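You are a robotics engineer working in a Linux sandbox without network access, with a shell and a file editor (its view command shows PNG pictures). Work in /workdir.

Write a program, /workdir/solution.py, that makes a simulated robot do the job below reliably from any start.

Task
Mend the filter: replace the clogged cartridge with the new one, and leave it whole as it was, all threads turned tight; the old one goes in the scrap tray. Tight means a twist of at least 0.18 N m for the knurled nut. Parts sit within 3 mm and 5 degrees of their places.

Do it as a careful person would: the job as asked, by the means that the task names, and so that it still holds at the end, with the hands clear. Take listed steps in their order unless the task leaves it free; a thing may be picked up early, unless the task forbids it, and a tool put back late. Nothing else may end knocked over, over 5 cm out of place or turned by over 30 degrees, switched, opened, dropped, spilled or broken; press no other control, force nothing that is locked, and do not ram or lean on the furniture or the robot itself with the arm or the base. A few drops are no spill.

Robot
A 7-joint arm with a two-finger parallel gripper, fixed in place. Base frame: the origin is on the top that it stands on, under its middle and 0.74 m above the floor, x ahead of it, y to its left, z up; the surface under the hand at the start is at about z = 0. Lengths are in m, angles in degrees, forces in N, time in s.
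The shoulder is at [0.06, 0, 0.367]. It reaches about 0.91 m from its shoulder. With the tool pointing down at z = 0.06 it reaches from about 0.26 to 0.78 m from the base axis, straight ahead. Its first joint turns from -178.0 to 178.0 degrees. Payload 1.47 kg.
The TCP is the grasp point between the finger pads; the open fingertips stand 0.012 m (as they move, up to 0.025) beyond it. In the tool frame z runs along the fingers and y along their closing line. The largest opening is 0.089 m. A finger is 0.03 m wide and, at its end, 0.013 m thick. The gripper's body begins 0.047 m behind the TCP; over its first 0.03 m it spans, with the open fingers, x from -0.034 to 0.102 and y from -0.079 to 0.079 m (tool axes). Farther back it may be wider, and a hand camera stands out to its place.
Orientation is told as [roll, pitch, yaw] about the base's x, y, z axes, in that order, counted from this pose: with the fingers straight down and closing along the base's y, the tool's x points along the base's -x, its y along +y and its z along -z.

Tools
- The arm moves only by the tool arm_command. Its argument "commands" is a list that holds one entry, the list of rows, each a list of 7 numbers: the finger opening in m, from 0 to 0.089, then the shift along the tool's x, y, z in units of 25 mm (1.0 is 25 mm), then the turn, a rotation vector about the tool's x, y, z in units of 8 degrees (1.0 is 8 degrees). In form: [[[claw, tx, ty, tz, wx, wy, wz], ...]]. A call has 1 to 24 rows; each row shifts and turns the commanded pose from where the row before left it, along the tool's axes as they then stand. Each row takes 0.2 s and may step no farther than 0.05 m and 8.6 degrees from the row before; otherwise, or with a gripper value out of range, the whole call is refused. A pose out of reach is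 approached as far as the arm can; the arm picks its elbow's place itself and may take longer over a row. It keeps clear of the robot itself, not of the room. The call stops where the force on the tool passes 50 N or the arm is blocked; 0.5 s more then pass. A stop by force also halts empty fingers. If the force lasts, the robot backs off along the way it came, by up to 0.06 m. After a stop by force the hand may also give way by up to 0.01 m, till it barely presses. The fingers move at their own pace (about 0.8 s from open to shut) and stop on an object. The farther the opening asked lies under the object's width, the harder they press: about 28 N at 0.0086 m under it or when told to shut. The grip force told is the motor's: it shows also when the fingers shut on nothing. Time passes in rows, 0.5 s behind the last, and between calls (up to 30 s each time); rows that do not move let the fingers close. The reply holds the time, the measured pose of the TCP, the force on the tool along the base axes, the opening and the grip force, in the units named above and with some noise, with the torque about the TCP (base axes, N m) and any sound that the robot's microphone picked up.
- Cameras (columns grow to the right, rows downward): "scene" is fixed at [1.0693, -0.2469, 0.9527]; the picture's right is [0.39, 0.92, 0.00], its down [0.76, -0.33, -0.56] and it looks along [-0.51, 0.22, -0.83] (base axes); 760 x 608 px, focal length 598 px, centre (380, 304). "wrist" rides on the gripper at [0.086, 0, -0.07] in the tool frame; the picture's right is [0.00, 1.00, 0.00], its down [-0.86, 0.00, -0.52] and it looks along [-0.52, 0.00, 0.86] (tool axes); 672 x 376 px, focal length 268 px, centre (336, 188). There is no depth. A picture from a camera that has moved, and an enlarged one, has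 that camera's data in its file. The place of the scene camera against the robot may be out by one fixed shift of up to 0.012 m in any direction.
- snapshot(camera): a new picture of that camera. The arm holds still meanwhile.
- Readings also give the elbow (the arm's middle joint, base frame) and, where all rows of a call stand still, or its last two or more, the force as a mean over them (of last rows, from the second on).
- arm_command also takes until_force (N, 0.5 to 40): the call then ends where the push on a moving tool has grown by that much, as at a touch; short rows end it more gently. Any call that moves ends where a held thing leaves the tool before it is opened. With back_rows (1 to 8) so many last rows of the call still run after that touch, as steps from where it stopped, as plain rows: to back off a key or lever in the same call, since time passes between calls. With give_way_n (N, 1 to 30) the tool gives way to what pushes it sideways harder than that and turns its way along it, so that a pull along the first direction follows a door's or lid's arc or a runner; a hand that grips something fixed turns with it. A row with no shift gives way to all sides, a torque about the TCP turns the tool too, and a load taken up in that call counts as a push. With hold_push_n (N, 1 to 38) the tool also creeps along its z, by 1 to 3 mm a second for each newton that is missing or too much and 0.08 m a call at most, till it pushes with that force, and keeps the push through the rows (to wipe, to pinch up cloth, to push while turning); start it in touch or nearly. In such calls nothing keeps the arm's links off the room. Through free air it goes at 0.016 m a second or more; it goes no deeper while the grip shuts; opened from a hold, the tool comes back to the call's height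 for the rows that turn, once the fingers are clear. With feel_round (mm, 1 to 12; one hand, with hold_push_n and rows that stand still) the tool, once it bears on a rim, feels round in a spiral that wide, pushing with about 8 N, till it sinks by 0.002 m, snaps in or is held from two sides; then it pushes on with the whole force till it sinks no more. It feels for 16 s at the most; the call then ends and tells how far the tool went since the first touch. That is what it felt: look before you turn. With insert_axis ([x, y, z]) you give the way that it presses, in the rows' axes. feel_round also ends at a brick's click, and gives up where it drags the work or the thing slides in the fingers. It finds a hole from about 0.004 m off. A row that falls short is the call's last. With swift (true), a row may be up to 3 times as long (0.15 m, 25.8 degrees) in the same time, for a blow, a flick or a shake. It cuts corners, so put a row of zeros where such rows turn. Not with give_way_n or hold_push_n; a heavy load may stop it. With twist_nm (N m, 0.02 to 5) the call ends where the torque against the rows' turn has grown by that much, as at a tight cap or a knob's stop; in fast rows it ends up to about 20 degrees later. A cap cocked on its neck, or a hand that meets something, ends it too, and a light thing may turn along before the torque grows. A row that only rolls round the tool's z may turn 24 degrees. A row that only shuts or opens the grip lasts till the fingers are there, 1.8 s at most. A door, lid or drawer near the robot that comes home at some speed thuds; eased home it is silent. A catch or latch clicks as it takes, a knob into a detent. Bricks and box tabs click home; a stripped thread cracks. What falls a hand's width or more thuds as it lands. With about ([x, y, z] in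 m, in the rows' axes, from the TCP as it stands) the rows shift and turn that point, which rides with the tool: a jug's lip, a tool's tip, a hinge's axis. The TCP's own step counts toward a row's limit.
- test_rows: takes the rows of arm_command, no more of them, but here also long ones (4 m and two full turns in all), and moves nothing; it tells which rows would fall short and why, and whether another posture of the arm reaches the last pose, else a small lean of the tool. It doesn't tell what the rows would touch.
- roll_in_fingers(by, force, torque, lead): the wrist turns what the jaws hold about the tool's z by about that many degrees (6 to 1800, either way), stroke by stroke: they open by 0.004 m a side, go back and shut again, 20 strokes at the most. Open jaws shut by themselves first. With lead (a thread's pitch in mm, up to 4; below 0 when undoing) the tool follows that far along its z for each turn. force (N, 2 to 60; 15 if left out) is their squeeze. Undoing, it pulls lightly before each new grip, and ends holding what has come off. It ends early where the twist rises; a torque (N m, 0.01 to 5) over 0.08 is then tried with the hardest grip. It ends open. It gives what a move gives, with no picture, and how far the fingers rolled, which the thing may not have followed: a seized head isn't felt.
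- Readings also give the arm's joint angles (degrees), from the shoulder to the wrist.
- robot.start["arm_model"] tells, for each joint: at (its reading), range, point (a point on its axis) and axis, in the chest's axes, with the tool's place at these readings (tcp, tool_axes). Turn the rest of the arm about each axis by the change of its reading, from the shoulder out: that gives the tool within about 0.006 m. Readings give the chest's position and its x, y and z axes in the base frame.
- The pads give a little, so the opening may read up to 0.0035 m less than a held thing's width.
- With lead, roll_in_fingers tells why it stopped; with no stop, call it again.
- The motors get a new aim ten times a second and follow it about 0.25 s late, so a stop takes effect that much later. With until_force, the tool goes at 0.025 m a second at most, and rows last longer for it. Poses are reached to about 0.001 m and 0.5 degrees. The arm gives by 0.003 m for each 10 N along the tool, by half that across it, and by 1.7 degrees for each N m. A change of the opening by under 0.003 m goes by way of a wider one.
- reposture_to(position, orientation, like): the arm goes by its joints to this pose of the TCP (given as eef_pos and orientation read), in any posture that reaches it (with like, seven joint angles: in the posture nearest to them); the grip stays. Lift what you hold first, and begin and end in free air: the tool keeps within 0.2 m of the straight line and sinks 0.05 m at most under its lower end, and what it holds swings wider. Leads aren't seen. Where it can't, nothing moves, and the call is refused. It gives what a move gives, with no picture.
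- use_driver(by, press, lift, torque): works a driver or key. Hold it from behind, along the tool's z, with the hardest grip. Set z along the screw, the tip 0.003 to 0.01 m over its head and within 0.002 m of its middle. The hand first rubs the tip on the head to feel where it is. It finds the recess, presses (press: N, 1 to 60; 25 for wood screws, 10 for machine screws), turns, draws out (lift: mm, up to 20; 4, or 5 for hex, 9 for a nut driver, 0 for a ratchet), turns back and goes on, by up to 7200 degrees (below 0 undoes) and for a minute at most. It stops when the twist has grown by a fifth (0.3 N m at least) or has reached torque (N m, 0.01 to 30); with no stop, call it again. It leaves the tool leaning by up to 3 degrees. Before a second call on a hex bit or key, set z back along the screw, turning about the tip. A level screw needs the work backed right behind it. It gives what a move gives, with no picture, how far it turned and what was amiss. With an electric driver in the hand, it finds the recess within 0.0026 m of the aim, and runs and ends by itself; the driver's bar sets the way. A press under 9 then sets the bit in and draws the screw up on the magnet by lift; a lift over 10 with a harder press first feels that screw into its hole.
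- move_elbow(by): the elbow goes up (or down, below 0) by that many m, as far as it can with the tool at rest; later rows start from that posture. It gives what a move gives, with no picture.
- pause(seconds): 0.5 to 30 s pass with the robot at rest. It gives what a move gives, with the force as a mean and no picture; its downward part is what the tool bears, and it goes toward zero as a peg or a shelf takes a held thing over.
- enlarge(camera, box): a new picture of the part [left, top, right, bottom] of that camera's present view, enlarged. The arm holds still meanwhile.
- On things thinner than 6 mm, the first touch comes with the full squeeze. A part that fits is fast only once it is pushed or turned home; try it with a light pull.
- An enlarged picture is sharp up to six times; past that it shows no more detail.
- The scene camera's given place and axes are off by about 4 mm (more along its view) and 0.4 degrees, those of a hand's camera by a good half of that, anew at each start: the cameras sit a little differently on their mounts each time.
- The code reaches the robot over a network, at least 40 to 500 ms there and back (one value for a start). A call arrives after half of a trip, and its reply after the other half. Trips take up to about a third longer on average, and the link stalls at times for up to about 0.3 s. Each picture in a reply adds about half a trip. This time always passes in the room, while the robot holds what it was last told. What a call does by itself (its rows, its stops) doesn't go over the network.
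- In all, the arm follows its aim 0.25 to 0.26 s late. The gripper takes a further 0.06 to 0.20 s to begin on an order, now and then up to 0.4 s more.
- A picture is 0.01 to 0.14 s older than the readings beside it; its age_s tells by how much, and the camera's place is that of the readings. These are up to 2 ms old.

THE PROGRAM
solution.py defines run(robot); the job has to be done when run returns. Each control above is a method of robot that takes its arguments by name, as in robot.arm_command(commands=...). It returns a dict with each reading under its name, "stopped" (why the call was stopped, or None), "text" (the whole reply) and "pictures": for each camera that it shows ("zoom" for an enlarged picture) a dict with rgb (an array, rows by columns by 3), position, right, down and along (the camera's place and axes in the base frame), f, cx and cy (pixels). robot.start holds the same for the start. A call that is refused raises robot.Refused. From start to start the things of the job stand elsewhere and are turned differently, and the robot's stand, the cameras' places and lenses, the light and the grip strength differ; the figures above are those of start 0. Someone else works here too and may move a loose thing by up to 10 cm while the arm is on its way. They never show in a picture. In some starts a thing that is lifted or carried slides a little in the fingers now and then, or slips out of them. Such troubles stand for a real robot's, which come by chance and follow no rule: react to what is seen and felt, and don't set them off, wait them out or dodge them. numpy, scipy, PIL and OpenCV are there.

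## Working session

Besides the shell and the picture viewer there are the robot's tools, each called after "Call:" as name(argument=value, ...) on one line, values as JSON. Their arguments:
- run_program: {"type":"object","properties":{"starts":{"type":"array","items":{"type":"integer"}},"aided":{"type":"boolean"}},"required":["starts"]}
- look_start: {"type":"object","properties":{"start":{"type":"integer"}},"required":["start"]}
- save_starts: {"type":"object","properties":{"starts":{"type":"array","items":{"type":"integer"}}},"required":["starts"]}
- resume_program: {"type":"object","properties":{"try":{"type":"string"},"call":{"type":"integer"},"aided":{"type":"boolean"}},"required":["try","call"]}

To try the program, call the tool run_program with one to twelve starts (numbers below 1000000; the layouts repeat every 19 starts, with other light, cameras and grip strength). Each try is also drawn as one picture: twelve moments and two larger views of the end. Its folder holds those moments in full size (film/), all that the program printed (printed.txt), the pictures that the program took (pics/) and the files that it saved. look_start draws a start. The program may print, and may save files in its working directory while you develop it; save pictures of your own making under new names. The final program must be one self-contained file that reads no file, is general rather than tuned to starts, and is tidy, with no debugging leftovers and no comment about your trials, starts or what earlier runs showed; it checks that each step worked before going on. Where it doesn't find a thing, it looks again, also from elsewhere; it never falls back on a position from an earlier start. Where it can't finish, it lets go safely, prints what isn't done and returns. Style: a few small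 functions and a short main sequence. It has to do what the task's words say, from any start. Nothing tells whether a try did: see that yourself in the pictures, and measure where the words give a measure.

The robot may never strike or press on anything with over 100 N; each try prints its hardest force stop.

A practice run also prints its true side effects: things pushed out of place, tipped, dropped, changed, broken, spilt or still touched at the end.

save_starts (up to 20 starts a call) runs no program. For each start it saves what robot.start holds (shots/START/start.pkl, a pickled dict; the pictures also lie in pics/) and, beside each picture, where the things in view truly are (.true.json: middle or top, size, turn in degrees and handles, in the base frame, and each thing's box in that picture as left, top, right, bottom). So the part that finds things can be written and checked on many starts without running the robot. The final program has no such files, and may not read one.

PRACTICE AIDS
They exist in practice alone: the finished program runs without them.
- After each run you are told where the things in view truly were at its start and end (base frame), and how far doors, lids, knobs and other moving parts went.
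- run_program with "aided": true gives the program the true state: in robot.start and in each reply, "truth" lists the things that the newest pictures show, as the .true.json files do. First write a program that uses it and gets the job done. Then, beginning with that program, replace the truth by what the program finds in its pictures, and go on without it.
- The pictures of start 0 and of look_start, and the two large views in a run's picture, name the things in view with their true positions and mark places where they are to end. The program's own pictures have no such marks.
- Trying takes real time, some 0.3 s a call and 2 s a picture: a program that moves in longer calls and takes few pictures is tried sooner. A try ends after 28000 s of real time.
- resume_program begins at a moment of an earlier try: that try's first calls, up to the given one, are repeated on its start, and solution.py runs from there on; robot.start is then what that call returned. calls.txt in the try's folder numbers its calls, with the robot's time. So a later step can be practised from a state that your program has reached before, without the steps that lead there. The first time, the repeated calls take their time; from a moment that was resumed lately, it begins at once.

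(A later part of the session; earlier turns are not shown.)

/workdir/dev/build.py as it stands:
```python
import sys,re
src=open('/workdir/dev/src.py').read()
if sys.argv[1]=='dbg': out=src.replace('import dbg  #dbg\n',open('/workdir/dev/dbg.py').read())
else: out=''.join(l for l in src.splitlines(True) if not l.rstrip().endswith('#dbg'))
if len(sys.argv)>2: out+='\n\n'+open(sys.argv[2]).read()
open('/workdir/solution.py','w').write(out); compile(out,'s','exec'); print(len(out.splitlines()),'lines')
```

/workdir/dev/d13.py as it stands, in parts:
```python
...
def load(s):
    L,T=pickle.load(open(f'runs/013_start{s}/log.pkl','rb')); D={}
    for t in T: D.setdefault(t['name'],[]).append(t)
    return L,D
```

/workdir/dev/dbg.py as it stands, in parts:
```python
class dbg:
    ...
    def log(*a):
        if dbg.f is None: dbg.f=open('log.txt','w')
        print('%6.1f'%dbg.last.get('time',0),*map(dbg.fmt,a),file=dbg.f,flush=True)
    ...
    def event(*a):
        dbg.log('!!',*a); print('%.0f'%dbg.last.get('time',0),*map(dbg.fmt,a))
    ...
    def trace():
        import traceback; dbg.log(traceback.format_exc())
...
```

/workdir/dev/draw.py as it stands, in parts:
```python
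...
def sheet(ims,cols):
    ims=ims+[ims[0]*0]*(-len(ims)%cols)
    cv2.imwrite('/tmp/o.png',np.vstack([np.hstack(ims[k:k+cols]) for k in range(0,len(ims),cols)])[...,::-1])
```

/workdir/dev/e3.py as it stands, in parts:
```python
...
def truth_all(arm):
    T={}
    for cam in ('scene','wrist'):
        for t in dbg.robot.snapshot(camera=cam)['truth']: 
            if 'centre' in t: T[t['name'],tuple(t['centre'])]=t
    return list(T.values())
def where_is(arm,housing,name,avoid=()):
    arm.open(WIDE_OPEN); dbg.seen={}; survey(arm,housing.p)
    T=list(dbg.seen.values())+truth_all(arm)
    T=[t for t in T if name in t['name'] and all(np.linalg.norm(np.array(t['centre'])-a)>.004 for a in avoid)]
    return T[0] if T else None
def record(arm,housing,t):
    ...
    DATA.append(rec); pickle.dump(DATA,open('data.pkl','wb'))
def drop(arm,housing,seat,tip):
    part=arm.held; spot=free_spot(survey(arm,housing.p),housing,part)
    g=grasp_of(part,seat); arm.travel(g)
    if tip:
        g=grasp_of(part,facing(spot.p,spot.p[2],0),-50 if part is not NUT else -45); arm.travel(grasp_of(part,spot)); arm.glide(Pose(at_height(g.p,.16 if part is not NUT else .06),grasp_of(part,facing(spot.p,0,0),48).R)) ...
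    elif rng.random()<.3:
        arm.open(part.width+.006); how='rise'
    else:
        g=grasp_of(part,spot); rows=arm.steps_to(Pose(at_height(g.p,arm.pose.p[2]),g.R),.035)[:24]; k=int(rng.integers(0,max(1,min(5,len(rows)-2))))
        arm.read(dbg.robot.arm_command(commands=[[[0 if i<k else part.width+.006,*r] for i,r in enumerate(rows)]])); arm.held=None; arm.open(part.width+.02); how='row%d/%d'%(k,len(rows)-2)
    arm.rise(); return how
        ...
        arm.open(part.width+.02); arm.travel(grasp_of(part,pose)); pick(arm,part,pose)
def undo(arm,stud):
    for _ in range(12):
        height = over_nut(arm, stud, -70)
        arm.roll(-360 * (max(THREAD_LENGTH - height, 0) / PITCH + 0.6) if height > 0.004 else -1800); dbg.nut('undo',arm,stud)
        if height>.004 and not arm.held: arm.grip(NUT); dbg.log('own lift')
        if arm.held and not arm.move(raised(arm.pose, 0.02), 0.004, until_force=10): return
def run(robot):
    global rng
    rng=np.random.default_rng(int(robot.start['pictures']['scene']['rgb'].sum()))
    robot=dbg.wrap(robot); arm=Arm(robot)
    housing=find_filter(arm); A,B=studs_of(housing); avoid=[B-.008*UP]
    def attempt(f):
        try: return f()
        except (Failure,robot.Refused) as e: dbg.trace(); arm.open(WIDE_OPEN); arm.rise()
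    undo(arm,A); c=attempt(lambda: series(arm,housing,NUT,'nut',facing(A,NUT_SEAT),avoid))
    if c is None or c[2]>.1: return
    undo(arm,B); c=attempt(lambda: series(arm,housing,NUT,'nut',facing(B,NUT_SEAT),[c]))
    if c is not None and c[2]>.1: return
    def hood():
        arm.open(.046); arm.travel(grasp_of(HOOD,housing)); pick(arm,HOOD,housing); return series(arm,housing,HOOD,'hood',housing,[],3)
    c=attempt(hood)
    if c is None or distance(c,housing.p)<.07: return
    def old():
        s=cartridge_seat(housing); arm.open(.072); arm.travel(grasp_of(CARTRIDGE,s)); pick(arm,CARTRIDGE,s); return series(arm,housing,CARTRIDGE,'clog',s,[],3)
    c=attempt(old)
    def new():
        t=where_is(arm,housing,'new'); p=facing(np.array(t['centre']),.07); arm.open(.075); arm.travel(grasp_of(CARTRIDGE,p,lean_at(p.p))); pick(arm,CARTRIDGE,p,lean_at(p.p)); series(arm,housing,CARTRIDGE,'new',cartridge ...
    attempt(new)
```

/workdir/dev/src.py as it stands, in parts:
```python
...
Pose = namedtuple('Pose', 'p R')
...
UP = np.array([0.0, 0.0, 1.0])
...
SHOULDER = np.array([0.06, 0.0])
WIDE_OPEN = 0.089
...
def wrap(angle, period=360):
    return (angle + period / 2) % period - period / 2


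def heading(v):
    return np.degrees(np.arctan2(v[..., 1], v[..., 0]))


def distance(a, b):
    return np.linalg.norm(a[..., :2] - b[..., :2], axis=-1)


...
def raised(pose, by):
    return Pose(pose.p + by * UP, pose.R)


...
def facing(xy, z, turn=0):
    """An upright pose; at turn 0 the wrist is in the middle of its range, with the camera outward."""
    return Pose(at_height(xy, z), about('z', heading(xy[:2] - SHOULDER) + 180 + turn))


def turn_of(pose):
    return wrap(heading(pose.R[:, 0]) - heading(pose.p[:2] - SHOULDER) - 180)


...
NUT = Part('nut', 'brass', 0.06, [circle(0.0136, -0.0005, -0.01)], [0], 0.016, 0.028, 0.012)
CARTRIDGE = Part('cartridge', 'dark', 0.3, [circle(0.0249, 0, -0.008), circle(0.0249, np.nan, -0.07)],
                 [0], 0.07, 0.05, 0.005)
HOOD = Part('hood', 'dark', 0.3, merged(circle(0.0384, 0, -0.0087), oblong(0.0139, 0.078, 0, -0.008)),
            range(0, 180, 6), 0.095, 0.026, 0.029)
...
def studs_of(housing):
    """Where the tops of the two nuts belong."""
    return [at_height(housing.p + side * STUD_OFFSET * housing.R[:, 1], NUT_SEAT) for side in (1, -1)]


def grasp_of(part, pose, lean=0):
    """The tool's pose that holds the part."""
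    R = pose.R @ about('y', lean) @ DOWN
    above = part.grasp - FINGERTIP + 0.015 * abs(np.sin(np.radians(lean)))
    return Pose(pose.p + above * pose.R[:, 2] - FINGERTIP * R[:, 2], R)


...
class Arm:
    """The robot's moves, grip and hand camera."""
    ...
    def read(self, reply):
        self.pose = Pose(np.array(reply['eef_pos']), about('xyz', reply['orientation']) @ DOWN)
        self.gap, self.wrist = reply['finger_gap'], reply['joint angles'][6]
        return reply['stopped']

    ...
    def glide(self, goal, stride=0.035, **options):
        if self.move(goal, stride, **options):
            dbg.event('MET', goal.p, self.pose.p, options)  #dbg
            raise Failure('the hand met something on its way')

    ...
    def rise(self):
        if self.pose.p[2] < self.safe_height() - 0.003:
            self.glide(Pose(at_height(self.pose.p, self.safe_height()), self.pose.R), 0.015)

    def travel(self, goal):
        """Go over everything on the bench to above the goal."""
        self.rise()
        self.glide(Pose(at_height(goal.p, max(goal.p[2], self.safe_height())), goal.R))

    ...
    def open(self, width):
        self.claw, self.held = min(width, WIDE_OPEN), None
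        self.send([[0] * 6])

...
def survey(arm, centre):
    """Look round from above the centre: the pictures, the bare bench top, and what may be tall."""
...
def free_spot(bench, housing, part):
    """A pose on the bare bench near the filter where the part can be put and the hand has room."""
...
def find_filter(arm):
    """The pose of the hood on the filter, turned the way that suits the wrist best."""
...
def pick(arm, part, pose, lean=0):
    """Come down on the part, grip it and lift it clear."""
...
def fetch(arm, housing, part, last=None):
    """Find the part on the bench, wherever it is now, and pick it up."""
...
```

Call:
run_program(starts=[1,3,5,8,9,12,14,15], aided=true)

```text
start 1: the program ran to its end; ended at 662 s after 205 calls; force stops 0; side effects: pf nut was dropped, not set down; pf hood was dropped, not set down; pf nut was dropped, not set down; picture: runs/021_start1/film.png
truly, at the start (base frame, m): new cartridge middle [0.321, 0.238, 0.035], turned 0.0 degrees; filter hood middle [0.41, 0.368, 0.09], turned 45.0 degrees; knurled nut middle [0.365, 0.323, 0.133], turned 45.0 degrees; knurled nut middle [0.455, 0.413, 0.133], turned 45.0 degrees; clogged cartridge middle [0.41, 0.368, 0.065], turned 45.0 degrees; scrap tray top [0.51, 0.541, 0.004], turned 55.0 degrees
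truly, at the end (base frame, m): new cartridge middle [0.318, 0.228, 0.035], turned 0.0 degrees; filter hood middle [0.41, 0.368, 0.119], turned -128.0 degrees; knurled nut middle [0.12, 0.461, 0.014], turned 81.0 degrees; knurled nut middle [0.364, 0.177, 0.014], turned 43.0 degrees; clogged cartridge middle [0.409, 0.368, 0.065], turned 44.0 degrees; scrap tray top [0.51, 0.541, 0.004], turned 55.0 degrees; scrap tray middle [0.51, 0.541, 0.018], turned 55.0 degrees

start 3: the program ran to its end; ended at 926 s after 295 calls; force stops 0; side effects: pf old was dropped, not set down; pf nut was dropped, not set down; pf hood was dropped, not set down; pf nut was dropped, not set down; picture: runs/021_start3/film.png
truly, at the start (base frame, m): new cartridge middle [0.303, 0.066, 0.035], turned 38.0 degrees; filter hood middle [0.45, 0.02, 0.09], turned 0.0 degrees; knurled nut middle [0.386, 0.02, 0.133], turned 0.0 degrees; knurled nut middle [0.514, 0.02, 0.133], turned 0.0 degrees; clogged cartridge middle [0.45, 0.02, 0.065], turned 0.0 degrees; scrap tray top [0.635, 0.057, 0.004], turned 0.0 degrees; scrap tray middle [0.635, 0.057, 0.018], turned 0.0 degrees
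truly, at the end (base frame, m): new cartridge middle [0.303, 0.065, 0.035], turned 31.0 degrees; filter hood middle [0.616, 0.012, 0.058], turned -14.0 degrees; knurled nut middle [0.418, 0.105, 0.008], turned 2.0 degrees; knurled nut middle [0.654, -0.027, 0.008], turned 149.0 degrees; clogged cartridge middle [0.384, -0.098, 0.025], turned -45.0 degrees; scrap tray top [0.638, 0.107, 0.004], turned -14.0 degrees; leaflet middle [0.274, 0.371, 0.133], turned 4.0 degrees; scrap tray middle [0.638, 0.107, 0.018], turned -14.0 degrees
717 MET [0.418 0.105 0.058] [0.4154 0.1047 0.1008] {'until_force': 6}
922 SLIPPED cartridge [0.3033 0.0665 0.1115]

start 5: the program ran to its end; ended at 1050 s after 392 calls; force stops 0; side effects: pf old was dropped, not set down; pf hood was dropped, not set down; pf nut was dropped, not set down; pf nut was dropped, not set down; picture: runs/021_start5/film.png
truly, at the start (base frame, m): new cartridge middle [0.46, 0.339, 0.035], turned 171.0 degrees; filter hood middle [0.332, 0.375, 0.09], turned -135.0 degrees; knurled nut middle [0.378, 0.42, 0.133], turned -135.0 degrees; knurled nut middle [0.287, 0.33, 0.133], turned -135.0 degrees; clogged cartridge middle [0.332, 0.375, 0.065], turned -135.0 degrees; scrap tray top [0.301, 0.167, 0.004], turned -139.0 degrees; scrap tray middle [0.301, 0.167, 0.018], turned -139.0 degrees
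truly, at the end (base frame, m): new cartridge middle [0.466, 0.344, 0.025], turned -46.0 degrees; filter hood middle [0.386, 0.435, 0.117], turned -154.0 degrees; knurled nut middle [0.574, 0.424, 0.008], turned -69.0 degrees; knurled nut middle [0.43, 0.64, 0.008], turned 124.0 degrees; clogged cartridge middle [0.111, 0.348, 0.024], turned -122.0 degrees; scrap tray top [0.301, 0.167, 0.004], turned -139.0 degrees; scrap tray middle [0.301, 0.167, 0.018], turned -139.0 degrees; leaflet middle [0.808, 0.402, 0.133], turned -120.0 degrees

start 8: the program ran to its end; ended at 675 s after 184 calls; force stops 0; side effects: none; picture: runs/021_start8/film.png
truly, at the start (base frame, m): new cartridge middle [0.253, 0.281, 0.035], turned 178.0 degrees; filter hood middle [0.375, 0.403, 0.09], turned 45.0 degrees; knurled nut middle [0.329, 0.358, 0.133], turned 45.0 degrees; knurled nut middle [0.42, 0.448, 0.133], turned 45.0 degrees; clogged cartridge middle [0.375, 0.403, 0.065], turned 45.0 degrees; scrap tray top [0.509, 0.576, 0.004], turned 45.0 degrees
truly, at the end (base frame, m): new cartridge middle [0.253, 0.281, 0.035], turned 178.0 degrees; filter hood middle [0.37, 0.398, 0.119], turned -122.0 degrees; knurled nut middle [0.049, -0.006, 0.008], turned -132.0 degrees; knurled nut middle [0.384, 0.469, 0.016], turned -139.0 degrees; clogged cartridge middle [0.375, 0.403, 0.065], turned 46.0 degrees; scrap tray top [0.509, 0.576, 0.004], turned 45.0 degrees; scrap tray middle [0.509, 0.576, 0.018], turned 45.0 degrees

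start 9: the program ran to its end; ended at 1021 s after 376 calls; force stops 0; side effects: pf old was dropped, not set down; pf nut was dropped, not set down; pf hood was dropped, not set down; pf nut was dropped, not set down; picture: runs/021_start9/film.png
truly, at the start (base frame, m): new cartridge middle [0.713, 0.205, 0.035], turned -26.0 degrees; filter hood middle [0.55, 0.18, 0.09], turned -180.0 degrees; knurled nut middle [0.614, 0.18, 0.133], turned -180.0 degrees; knurled nut middle [0.486, 0.18, 0.133], turned -180.0 degrees; clogged cartridge middle [0.55, 0.18, 0.065], turned -180.0 degrees; scrap tray top [0.286, 0.225, 0.004], turned -163.0 degrees; scrap tray middle [0.286, 0.225, 0.018], turned -163.0 degrees
truly, at the end (base frame, m): new cartridge middle [0.607, 0.247, 0.03], turned -43.0 degrees; filter hood middle [0.202, 0.048, 0.038], turned 117.0 degrees; knurled nut middle [0.616, 0.043, 0.008], turned 53.0 degrees; knurled nut middle [0.378, -0.056, 0.008], turned -178.0 degrees; clogged cartridge middle [0.423, 0.063, 0.025], turned 9.0 degrees; scrap tray top [0.286, 0.225, 0.004], turned -163.0 degrees; scrap tray middle [0.286, 0.225, 0.018], turned -163.0 degrees
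791 MET [0.378 -0.056 0.058] [0.3772 -0.0575 0.1118] {'until_force': 6}

start 12: the program ran to its end; ended at 277 s after 85 calls; force stops 0; side effects: none; picture: runs/021_start12/film.png
truly, at the start (base frame, m): new cartridge middle [0.161, 0.362, 0.035], turned -51.0 degrees; filter hood middle [0.339, 0.297, 0.09], turned 45.0 degrees; knurled nut middle [0.294, 0.252, 0.133], turned 45.0 degrees; knurled nut middle [0.385, 0.342, 0.133], turned 45.0 degrees; clogged cartridge middle [0.339, 0.297, 0.065], turned 45.0 degrees; scrap tray top [0.531, 0.407, 0.004], turned 41.0 degrees
truly, at the end (base frame, m): new cartridge middle [0.161, 0.362, 0.035], turned -51.0 degrees; filter hood middle [0.339, 0.297, 0.09], turned 45.0 degrees; knurled nut middle [0.294, 0.252, 0.133], turned 45.0 degrees; knurled nut middle [0.385, 0.346, 0.149], turned -49.0 degrees; clogged cartridge middle [0.339, 0.297, 0.065], turned 45.0 degrees; scrap tray top [0.531, 0.407, 0.004], turned 41.0 degrees; scrap tray middle [0.531, 0.407, 0.018], turned 41.0 degrees

start 14: the program ran to its end; ended at 305 s after 78 calls; force stops 0; side effects: none; picture: runs/021_start14/film.png
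truly, at the start (base frame, m): new cartridge middle [0.128, -0.196, 0.035], turned 133.0 degrees; filter hood middle [0.297, -0.269, 0.09], turned -45.0 degrees; knurled nut middle [0.252, -0.223, 0.133], turned -45.0 degrees; knurled nut middle [0.342, -0.314, 0.133], turned -45.0 degrees; clogged cartridge middle [0.297, -0.269, 0.065], turned -45.0 degrees; scrap tray top [0.423, -0.436, 0.004], turned -29.0 degrees; scrap tray middle [0.423, -0.436, 0.018], turned -29.0 degrees
truly, at the end (base frame, m): new cartridge middle [0.128, -0.196, 0.035], turned 133.0 degrees; filter hood middle [0.297, -0.268, 0.09], turned -45.0 degrees; knurled nut middle [0.319, -0.183, 0.008], turned 36.0 degrees; knurled nut middle [0.342, -0.314, 0.133], turned -45.0 degrees; clogged cartridge middle [0.297, -0.269, 0.065], turned -45.0 degrees; scrap tray top [0.423, -0.436, 0.004], turned -29.0 degrees; scrap tray middle [0.423, -0.436, 0.018], turned -29.0 degrees; leaflet middle [0.284, 0.192, 0.133], turned -54.0 degrees
299 MET [0.319 -0.183 0.058] [0.3199 -0.1835 0.1007] {'until_force': 6}

start 15: the program ran to its end; ended at 361 s after 141 calls; force stops 0; side effects: none; picture: runs/021_start15/film.png
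truly, at the start (base frame, m): new cartridge middle [0.396, -0.567, 0.035], turned -10.0 degrees; filter hood middle [0.375, -0.403, 0.09], turned 135.0 degrees; knurled nut middle [0.42, -0.448, 0.133], turned 135.0 degrees; knurled nut middle [0.33, -0.358, 0.133], turned 135.0 degrees; clogged cartridge middle [0.375, -0.403, 0.065], turned 135.0 degrees; scrap tray top [0.125, -0.324, 0.004], turned 145.0 degrees; scrap tray middle [0.125, -0.324, 0.018], turned 145.0 degrees
truly, at the end (base frame, m): new cartridge middle [0.396, -0.567, 0.035], turned -10.0 degrees; filter hood middle [0.375, -0.403, 0.09], turned 134.0 degrees; knurled nut middle [0.42, -0.448, 0.133], turned 135.0 degrees; knurled nut middle [0.33, -0.358, 0.139], turned 24.0 degrees; clogged cartridge middle [0.375, -0.403, 0.065], turned 135.0 degrees; scrap tray top [0.125, -0.324, 0.004], turned 145.0 degrees; scrap tray middle [0.125, -0.324, 0.018], turned 145.0 degrees
358 MET [0.3301 -0.3584 0.1937] [0.3302 -0.3582 0.1587] {'until_force': 15}
```

```bash
cd /workdir; for s in 1 3 5 8 9 12 14 15; do echo == $s; grep "DROP\|own lift\|undo" runs/021_start$s/log.txt | sed 's/it has come off.*/off/; s/undo \(-[0-9]*\)  \[.*/undo \1/' | awk '/undo/{printf "%s %s ", $3,$4; next} {print}' | cut -c1-140; done; ls -la runs/021_start*/data.pkl
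```

```text
== 1
-980  -980  -260 off  261.4 DROP nut row4/8 rel [0.1024 -0.1675] z 0.014 tilt 90 yaw -2.107
-760  -760  -760 off  546.7 DROP nut row4/6 rel [-0.1225 -0.16] z 0.008 tilt 0 yaw -39.11
 603.8 DROP nut rise rel [-0.2709 -0.1386] z 0.014 tilt 90 yaw 35.89
== 3
-950  -990  -270 off  274.2 DROP nut row3/4 rel [0.089 0.1689] z 0.008 tilt 0 yaw 175.1
 337.1 DROP nut row2/4 rel [0.0469 0.2038] z 0.008 tilt 180 yaw 149.1
-1000  -990  -614   644.3 own lift
-218 off  704.9 DROP nut rise rel [-0.0845 -0.0325] z 0.008 tilt 0 yaw 2.137
series(arm,housing,NUT,'nut',facing(B,NUT_SEAT),[c]))   785.6 DROP hood row3/9 rel [0.008 0.1657] z 0.058 tilt 65 yaw -13.86
 864.1 DROP clog row4/15 rel [0.1186 -0.066] z 0.025 tilt 90 yaw -44.86
== 5
-940  -940  -400 off  370.2 DROP nut row2/4 rel [0.1353 0.2059] z 0.008 tilt 180 yaw -113.8
-760  -760  -760  -221 off  715.3 DROP nut row3/7 rel [-0.1194 0.2561] z 0.008 tilt 180 yaw 79.16
 784.6 DROP hood rise rel [0.0001 -0.0009] z 0.09 tilt 0 yaw -179.8
 858.7 DROP hood row2/7 rel [-0.0022 0.0818] z 0.117 tilt 41 yaw -208.8
 938.3 DROP clog row4/7 rel [-0.1373 -0.176] z 0.024 tilt 91 yaw -166.8
1026.4 DROP new row3/12 rel [0.1159 0.0729] z 0.025 tilt 90 yaw -90.84
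== 8
-980  -980  -274   252.2 own lift
 287.6 DROP nut row1/13 rel [-0.0402 0.0528] z 0.016 tilt 180 yaw -184
-990  -990  -382   547.5 own lift
-270 off  615.1 DROP nut row1/12 rel [0.0592 -0.5199] z 0.008 tilt 0 yaw -177
series(arm,housing,NUT,'nut',facing(B,NUT_SEAT),[c]))  
== 9
-980  -980  -453   267.1 own lift
-234   303.1 own lift
-216 off  367.1 DROP nut rise rel [0.0007 0.0641] z 0.139 tilt 0 yaw -173
 440.9 DROP nut row1/8 rel [0.1377 0.0661] z 0.008 tilt 180 yaw 53
-990  -990  -270 off  710.1 DROP nut row0/6 rel [0.1447 -0.1749] z 0.008 tilt 0 yaw 179
 779.3 DROP nut row0/6 rel [0.2367 -0.1719] z 0.008 tilt 0 yaw -178
series(arm,housing,NUT,'nut',facing(B,NUT_SEAT),[c]))   848.9 DROP hood row4/9 rel [0.1327 -0.3479] z 0.038 tilt 89 yaw 117
 906.8 DROP clog row1/7 rel [0.1177 -0.1269] z 0.025 tilt 90 yaw 8.997
 999.7 DROP new row0/6 rel [-0.0663 0.0571] z 0.03 tilt 99 yaw -43
== 12
-990  -990  -270 off  256.0 DROP nut rise rel [-0.0015 0.0665] z 0.149 tilt 31 yaw -94.25
== 14
-990  -990  -288   250.0 own lift
 286.4 DROP nut row0/8 rel [0.0764 0.044] z 0.008 tilt 0 yaw -99.32
series(arm,housing,NUT,'nut',facing(A,NUT_SEAT),avoid))  
== 15
-990  -990  -270 off  260.6 DROP nut row2/7 rel [0.0098 -0.0283] z 0.133 tilt 0 yaw -112.9
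 325.6 DROP nut rise rel [-0.0002 0.0636] z 0.139 tilt 0 yaw -110.9
series(arm,housing,NUT,'nut',facing(A,NUT_SEAT),avoid))  
-rw-r--r-- 1 agent agent  9103349 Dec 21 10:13 runs/021_start1/data.pkl
-rw-r--r-- 1 agent agent  4551924 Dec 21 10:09 runs/021_start12/data.pkl
-rw-r--r-- 1 agent agent  9103349 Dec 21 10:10 runs/021_start15/data.pkl
-rw-r--r-- 1 agent agent 13654779 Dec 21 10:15 runs/021_start3/data.pkl
-rw-r--r-- 1 agent agent 27309053 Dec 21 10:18 runs/021_start5/data.pkl
-rw-r--r-- 1 agent agent  4551924 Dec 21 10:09 runs/021_start8/data.pkl
-rw-r--r-- 1 agent agent 18206205 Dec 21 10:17 runs/021_start9/data.pkl
```

```bash
cd /workdir && python3 - <<'E'
import pickle,glob,numpy as np,cv2
ims=[]
for f in sorted(glob.glob('runs/021_start*/data.pkl')):
    for r in pickle.load(open(f,'rb')):
        t=r['t']; im=r['close'][1 if 'nut' in t['name'] else 0][0]['rgb']; h,w=im.shape[:2]; im=im[:, (w-h)//2:(w+h)//2] if w>h else im
        im=cv2.resize(im,(260,260),interpolation=cv2.INTER_AREA).copy(); cv2.putText(im,'%d %s z%.3f t%d'%(len(ims),f[14:-9],t['centre'][2],t['tilt']),(3,14),0,.5,(255,255,0),1); ims.append(im)
print(len(ims)); ims+= [ims[0]*0]*(-len(ims)%7)
cv2.imwrite('/tmp/o.png',np.vstack([np.hstack(ims[i:i+7]) for i in range(0,len(ims),7)])[...,::-1])
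E
```

```text
19
```

View /tmp/o.png

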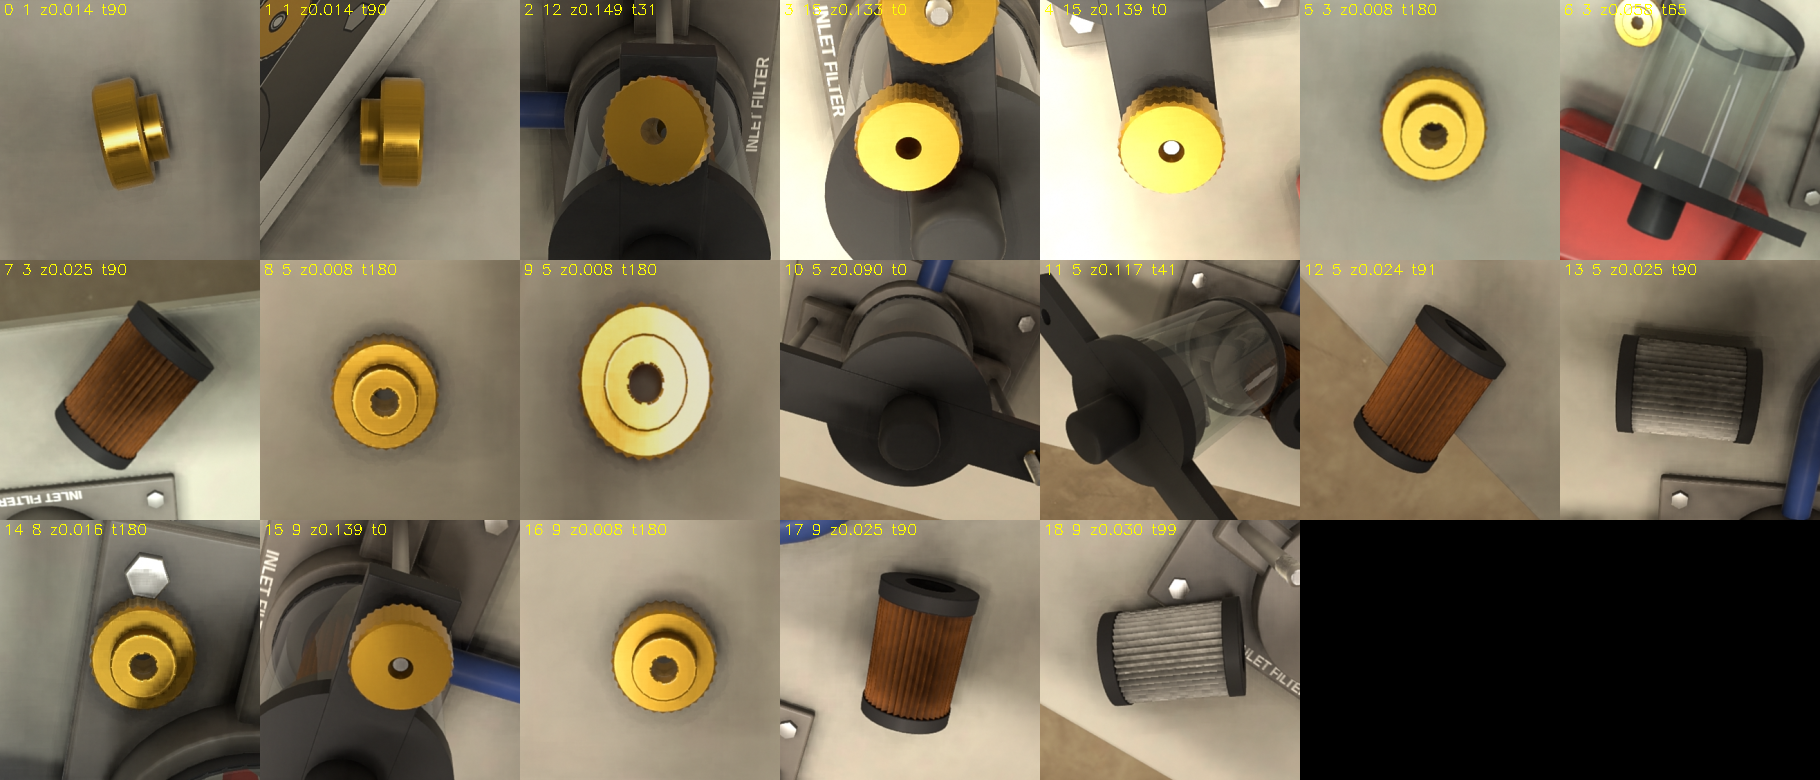

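```bash
cd /workdir && python3 - <<'E'
s=open('dev/e3.py').read()
head=s[:s.index('def drop(')]+s[s.index('def undo('):s.index('def run(')]
open('dev/e4.py','w').write(head+'''
def series(arm,housing,part,name,avoid,plan):
    spot=free_spot(survey(arm,housing.p),housing,part)
    for h,v in plan:
        g=grasp_of(part,spot); arm.travel(g); arm.glide(raised(g,h)); a=rng.random()*6.28; d=np.array([np.cos(a),np.sin(a),0])*v*.2
        arm.glide(Pose(arm.pose.p-3*d,g.R)); r=[*(d@g.R/.025).tolist(),0,0,0]
        arm.read(dbg.robot.arm_command(commands=[[[0 if i<2 else part.width+.001,*r] for i in range(7)]+[[part.width+.001]+[0]*6]*3])); arm.held=None; arm.open(part.width+.02); arm.rise()
        T=[t for t in truth_all(arm) if name in t['name'] and all(np.linalg.norm(np.array(t['centre'])-a)>.004 for a in avoid)]
        t=T[0] if T else where_is(arm,housing,name,avoid)
        if t is None: return dbg.event('DROP',name,'unseen')
        c=np.array(t['centre'])
        dbg.log('DROP',name,h,v,'off',round(1000*distance(c,spot.p)),'z',c[2],'tilt',t['tilt'])
        if t['tilt']>4: record(arm,housing,t); return c
        pose=facing(c,c[2]+t['size'][2]/2-(.024 if part is HOOD else 0),wrap(t['yaw']-heading(c[:2]-SHOULDER)-90,180) if part is HOOD else turn_of(spot))
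        if (h,v)==plan[-1]: return c
        arm.open(part.width+.02); arm.travel(grasp_of(part,pose)); pick(arm,part,pose)
def run(robot):
    global rng
    rng=np.random.default_rng(int(robot.start['pictures']['scene']['rgb'].sum()))
    robot=dbg.wrap(robot); arm=Arm(robot)
    housing=find_filter(arm); A,B=studs_of(housing); avoid=[B-.008*UP]
    def attempt(f):
        try: return f()
        except (Failure,robot.Refused) as e: dbg.trace(); arm.open(WIDE_OPEN); arm.rise()
    plan=[(.06,0),(.06,.04),(.1,.04),(.165,0),(.165,.02),(.165,.04),(.165,.08)]
    undo(arm,A); c=attempt(lambda: series(arm,housing,NUT,'nut',avoid,plan))
    undo(arm,B); c=attempt(lambda: series(arm,housing,NUT,'nut',[c] if c is not None else [],plan[3:]))
    def new():
        fetch(arm,housing,CARTRIDGE); series(arm,housing,CARTRIDGE,'new',[],plan)
    attempt(new)
    def hood():
        arm.open(.046); arm.travel(grasp_of(HOOD,housing)); pick(arm,HOOD,housing); return series(arm,housing,HOOD,'hood',[],plan)
    attempt(hood)
''')
E
python3 dev/build.py dbg dev/e4.py
```

```text
996 lines
```

Call:
run_program(starts=[20,22,24,27,31,33], aided=true)

```text
start 20: the program ran to its end; ended at 989 s after 439 calls; force stops 0; side effects: pf nut was dropped, not set down; picture: runs/022_start20/film.png
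truly, at the start (base frame, m): new cartridge middle [0.321, 0.238, 0.035], turned 0.0 degrees; filter hood middle [0.41, 0.368, 0.09], turned 45.0 degrees; knurled nut middle [0.365, 0.323, 0.133], turned 45.0 degrees; knurled nut middle [0.455, 0.413, 0.133], turned 45.0 degrees; clogged cartridge middle [0.41, 0.368, 0.065], turned 45.0 degrees; scrap tray top [0.51, 0.541, 0.004], turned 55.0 degrees
truly, at the end (base frame, m): new cartridge middle [0.344, 0.17, 0.035], turned -65.0 degrees; filter hood middle [0.289, 0.107, 0.038], turned -174.0 degrees; knurled nut middle [0.362, 0.275, 0.008], turned 10.0 degrees; knurled nut middle [0.122, 0.42, 0.008], turned -142.0 degrees; clogged cartridge middle [0.41, 0.368, 0.065], turned 45.0 degrees; scrap tray top [0.51, 0.541, 0.004], turned 55.0 degrees

start 22: the program ran to its end; ended at 797 s after 301 calls; force stops 0; side effects: pf old on the floor; pf hood on the floor; pf nut on the floor; pf nut on the floor; pf nut was dropped, not set down; pf nut was dropped, not set down; picture: runs/022_start22/film.png
truly, at the start (base frame, m): new cartridge middle [0.303, 0.066, 0.035], turned 38.0 degrees; filter hood middle [0.45, 0.02, 0.09], turned 0.0 degrees; knurled nut middle [0.386, 0.02, 0.133], turned 0.0 degrees; knurled nut middle [0.514, 0.02, 0.133], turned 0.0 degrees; clogged cartridge middle [0.45, 0.02, 0.065], turned 0.0 degrees; scrap tray top [0.635, 0.057, 0.004], turned 0.0 degrees
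truly, at the end (base frame, m): new cartridge middle [0.559, -0.099, 0.025], turned -121.0 degrees; filter hood middle [0.424, -0.114, 0.037], turned 155.0 degrees; clogged cartridge middle [0.437, -0.083, 0.03], turned 140.0 degrees; scrap tray top [0.634, 0.058, 0.004], turned -1.0 degrees; scrap tray middle [0.634, 0.058, 0.018], turned -1.0 degrees

start 24: the program ran to its end; ended at 946 s after 368 calls; force stops 0; side effects: pf new on the floor; picture: runs/022_start24/film.png
truly, at the start (base frame, m): new cartridge middle [0.46, 0.339, 0.035], turned 171.0 degrees; filter hood middle [0.332, 0.375, 0.09], turned -135.0 degrees; knurled nut middle [0.378, 0.42, 0.133], turned -135.0 degrees; knurled nut middle [0.287, 0.33, 0.133], turned -135.0 degrees; clogged cartridge middle [0.332, 0.375, 0.065], turned -135.0 degrees; scrap tray top [0.301, 0.167, 0.004], turned -139.0 degrees
truly, at the end (base frame, m): new cartridge middle [1.244, 1.458, -0.715], turned 49.0 degrees; filter hood middle [0.508, 0.675, 0.038], turned 145.0 degrees; knurled nut middle [0.366, 0.569, 0.008], turned 2.0 degrees; knurled nut middle [0.489, 0.433, 0.008], turned -44.0 degrees; clogged cartridge middle [0.332, 0.375, 0.065], turned -135.0 degrees; scrap tray top [0.301, 0.167, 0.004], turned -139.0 degrees; leaflet middle [0.808, 0.402, 0.133], turned -120.0 degrees; scrap tray middle [0.301, 0.167, 0.018], turned -139.0 degrees
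658 FETCH cartridge the cartridge is not where it was seen

start 27: the program ran to its end; ended at 943 s after 393 calls; force stops 0; side effects: pf hood on the floor; picture: runs/022_start27/film.png
truly, at the start (base frame, m): new cartridge middle [0.253, 0.281, 0.035], turned 178.0 degrees; filter hood middle [0.375, 0.403, 0.09], turned 45.0 degrees; knurled nut middle [0.329, 0.358, 0.133], turned 45.0 degrees; knurled nut middle [0.42, 0.448, 0.133], turned 45.0 degrees; clogged cartridge middle [0.375, 0.403, 0.065], turned 45.0 degrees; scrap tray top [0.509, 0.576, 0.004], turned 45.0 degrees
truly, at the end (base frame, m): new cartridge middle [0.165, 0.304, 0.035], turned 173.0 degrees; filter hood middle [0.549, -0.114, -0.702], turned -96.0 degrees; knurled nut middle [0.292, 0.312, 0.008], turned -49.0 degrees; knurled nut middle [-0.118, 0.288, 0.008], turned 103.0 degrees; clogged cartridge middle [0.375, 0.403, 0.065], turned 45.0 degrees; scrap tray top [0.509, 0.576, 0.004], turned 45.0 degrees; leaflet middle [-0.082, 0.469, 0.133], turned 41.0 degrees

start 31: the program ran to its end; ended at 834 s after 344 calls; force stops 0; side effects: pf hood was dropped, not set down; pf nut was dropped, not set down; picture: runs/022_start31/film.png
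truly, at the start (base frame, m): new cartridge middle [0.161, 0.362, 0.035], turned -51.0 degrees; filter hood middle [0.339, 0.297, 0.09], turned 45.0 degrees; knurled nut middle [0.294, 0.252, 0.133], turned 45.0 degrees; knurled nut middle [0.385, 0.342, 0.133], turned 45.0 degrees; clogged cartridge middle [0.339, 0.297, 0.065], turned 45.0 degrees; scrap tray top [0.531, 0.407, 0.004], turned 41.0 degrees; leaflet middle [-0.064, 0.449, 0.133], turned 34.0 degrees
truly, at the end (base frame, m): new cartridge middle [0.13, 0.425, 0.024], turned -29.0 degrees; filter hood middle [0.215, 0.335, 0.044], turned -99.0 degrees; knurled nut middle [0.435, 0.49, 0.008], turned 13.0 degrees; knurled nut middle [0.434, 0.421, 0.014], turned -52.0 degrees; clogged cartridge middle [0.25, 0.335, 0.043], turned 77.0 degrees; scrap tray top [0.535, 0.404, 0.004], turned 43.0 degrees; scrap tray middle [0.535, 0.404, 0.018], turned 43.0 degrees
622 SLIPPED nut [0.3763 0.4952 0.1554]

start 33: the program ran to its end; ended at 962 s after 388 calls; force stops 0; side effects: none; picture: runs/022_start33/film.png
truly, at the start (base frame, m): new cartridge middle [0.128, -0.196, 0.035], turned 133.0 degrees; filter hood middle [0.297, -0.269, 0.09], turned -45.0 degrees; knurled nut middle [0.252, -0.223, 0.133], turned -45.0 degrees; knurled nut middle [0.342, -0.314, 0.133], turned -45.0 degrees; clogged cartridge middle [0.297, -0.269, 0.065], turned -45.0 degrees; scrap tray top [0.423, -0.436, 0.004], turned -29.0 degrees; leaflet middle [0.284, 0.192, 0.133], turned -54.0 degrees
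truly, at the end (base frame, m): new cartridge middle [0.5, -0.376, 0.041], turned 114.0 degrees; filter hood middle [0.302, -0.275, 0.118], turned 128.0 degrees; knurled nut middle [0.422, -0.208, 0.008], turned 84.0 degrees; knurled nut middle [0.399, -0.098, 0.008], turned -43.0 degrees; clogged cartridge middle [0.297, -0.269, 0.065], turned -45.0 degrees; scrap tray top [0.423, -0.436, 0.004], turned -29.0 degrees; scrap tray middle [0.423, -0.436, 0.018], turned -29.0 degrees
```

```bash
cd /workdir; for s in 20 22 24 27 31 33; do echo == $s; grep " DROP" runs/022_start$s/log.txt | awk '{if($3!=p) printf "\n  %s:",$3; p=$3; printf " [%s/%s off%s t%s]",$4,$5,$7,$11}'; echo; done; grep -B3 -A12 "SLIPPED" runs/022_start31/log.txt | cut -c1-200 | grep -v "^ *File\|~~~\|^    [a-z]" | head -20
```

```text
== 20

  nut: [0.06/0 off2 t0] [0.06/0.04 off37 t0] [0.1/0.04 off110 t180] [0.165/0 off161 t0] [0.165/0.02 off4 t0] [0.165/0.04 off172 t180]
  new: [0.06/0 off0 t0] [0.06/0.04 off20 t0] [0.1/0.04 off12 t0] [0.165/0 off1 t0] [0.165/0.02 off3 t0] [0.165/0.04 off5 t0] [0.165/0.08 off14 t0]
  hood: [0.06/0 off157 t89]
== 22

  nut: [0.06/0 off1 t0] [0.06/0.04 off964 t0] [0.165/0 off1683 t90]
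  new: [0.06/0 off7 t0] [0.06/0.04 off16 t0] [0.1/0.04 off11 t0] [0.165/0 off32 t0] [0.165/0.02 off18 t0] [0.165/0.04 off84 t90]
== 24

  nut: [0.06/0 off1 t0] [0.06/0.04 off80 t180] [0.165/0 off79 t180]
  new: [0.06/0 off2 t0] [0.06/0.04 off10 t0] [0.1/0.04 off10 t0] [0.165/0 off37 t0] [0.165/0.02 off27 t0] [0.165/0.04 off227 t90]
  hood: [0.06/0 off4 t0] [0.06/0.04 off144 t89]
== 27

  nut: [0.06/0 off0 t0] [0.06/0.04 off1 t0] [0.1/0.04 off9 t0] [0.165/0 off313 t0] [0.165/0 off124 t180]
  new: [0.06/0 off0 t0] [0.06/0.04 off16 t0] [0.1/0.04 off29 t0] [0.165/0 off4 t0] [0.165/0.02 off35 t0] [0.165/0.04 off39 t0] [0.165/0.08 off10 t0]
  hood: [0.06/0 off1 t0] [0.06/0.04 off456 t89]
== 31

  nut: [0.06/0 off1 t0] [0.06/0.04 off54 t90] [0.165/0 off2 t0] [0.165/0.02 off8 t0]
  new: [0.06/0 off2 t0] [0.06/0.04 off11 t0] [0.1/0.04 off31 t0] [0.165/0 off116 t90]
== 33

  nut: [0.06/0 off1 t0] [0.06/0.04 off115 t180] [0.165/0 off2 t180]
  new: [0.06/0 off17 t0] [0.06/0.04 off20 t0] [0.1/0.04 off2 t0] [0.165/0 off14 t0] [0.165/0.02 off31 t0] [0.165/0.04 off25 t0] [0.165/0.08 off49 t50]
 592.9 picked nut tcp [0.3819 0.4867 0.1978] true [('knu', [0.382, 0.486, 0.179], 169.0, 0), ('knu', [0.434, 0.421, 0.014], -52.0, 90)]
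 601.6 DROP nut 0.165 0.02 off 8 z 0.008 tilt 0
 622.1 stop: stopped in row 8: the held thing left the tool; the commanded pose is now the measured one [0.3763, 0.4952, 0.1554] [0.4, -0.3, 1.7]
 622.1 !! SLIPPED nut [0.3763 0.4952 0.1554]
 622.1 Traceback (most recent call last):
                ~^^
```

```bash
cd /workdir && for d in runs/017* runs/018* runs/019* runs/020*; do echo -n "${d:5}: "; awk '/set down/{printf "%s%.0f ", substr($4,1,1), $5*1000} / hold /{z=$6; sub(/\]/,"",z); g=($3=="nut")?12:($3=="hood")?29:5; printf "(%s%.0f) ", substr($3,1,1), z-g} /SLIPPED/{printf "SLIP-%s ", $4}' $d/log.txt; echo; done; grep -h -B1 "SLIPPED" runs/021_start3/log.txt | cut -c1-200; grep -h "SLIPPED" -B40 runs/022_start31/log.txt | grep "DROP\|picked" | tail -4 | cut -c1-120; sed -n '/ 6[0-2][0-9]\.[0-9] s/p' runs/022_start31/calls.txt | tail -16 | tr '\n' ';'
```

```text
017_start0: n0 n-1 h0 
017_start4: n0 n0 h5 c-0 (c0) (c0) (h-0) (h0) (n0) (n1) (n1) (n1) 
017_start9: n0 n-0 h0 c0 (c1) (c0) (h1) (h1) (n1) (n1) (n1) (n1) 
018_start28: n-0 (n1) (n2) (n1) (n0) 
018_start4: n-0 n-0 h6 (n1) (n2) 
018_start9: n0 (n1) (n1) (n1) (n0) 
019_start2: SLIP-nut 
019_start3: n3 n-0 SLIP-hood 
019_start4: n2 n4 h0 (n-0) (n0) 
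019_start9: n-1 n1 (n1) (n1) (n1) (n1) 
020_start0: n-0 SLIP-nut 
020_start1: n0 n-0 h0 c-0 (c0) (c1) (h1) (h0) (h1) (n0) (n0) (n1) (n1) 
020_start10: SLIP-nut 
020_start11: n0 n1 h0 c0 (c0) (c0) 
020_start12: n-0 n-0 h1 c-0 (c0) (c1) (h-0) (h0) (n1) (n1) (n0) (n1) 
020_start13: n-0 n1 h0 c-0 (c-0) (c0) (h-1) (h-0) (n1) (n1) (n-0) (n0) 
020_start14: n0 n1 h0 c0 (c1) (c1) (h3) (h3) (n0) (n0) (n0) (n0) 
020_start15: n-1 n0 h0 c0 (c0) (c0) (h6) (h6) (n1) (n1) (n0) (n0) 
020_start5: n-1 n-1 h1 c-0 (c1) (c1) (h-0) (h-0) (n1) (n1) (n1) (n1) 
020_start6: n-1 n-0 h1 c-0 (c-0) (c-0) 
020_start7: n-0 n1 SLIP-hood 
020_start8: n-1 n-0 h0 c-0 (c0) (c1) (h0) (h-0) (n1) (n1) (n1) (n1) 
 921.5 stop: stopped in row 11: the held thing left the tool; the commanded pose is now the measured on [0.3033, 0.0665, 0.1115] [-0.8, 0.0, 0.3]
 921.5 !! SLIPPED cartridge [0.3033 0.0665 0.1115]
 288.7 DROP nut 0.06 0.04 off 54 z 0.014 tilt 90
 564.8 DROP nut 0.165 0 off 2 z 0.008 tilt 0
 592.9 picked nut tcp [0.3819 0.4867 0.1978] true [('knu', [0.382, 0.486, 0.179], 169.0, 0), ('knu', [0.434, 0.421, 0.01
 601.6 DROP nut 0.165 0.02 off 8 z 0.008 tilt 0
196 601.8 s snapshot;197 602.6 s arm_command;198 603.8 s arm_command;199 609.2 s arm_command;200 611.2 s arm_command;201 612.3 s arm_command;202 613.5 s arm_command;203 615.7 s arm_command;204 617.3 s arm_command;205 620.0 s arm_command;206 622.1 s arm_command;207 623.9 s arm_command;208 625.6 s arm_command;209 626.5 s arm_command;210 629.6 s arm_command;211 629.7 s snapshot;
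```

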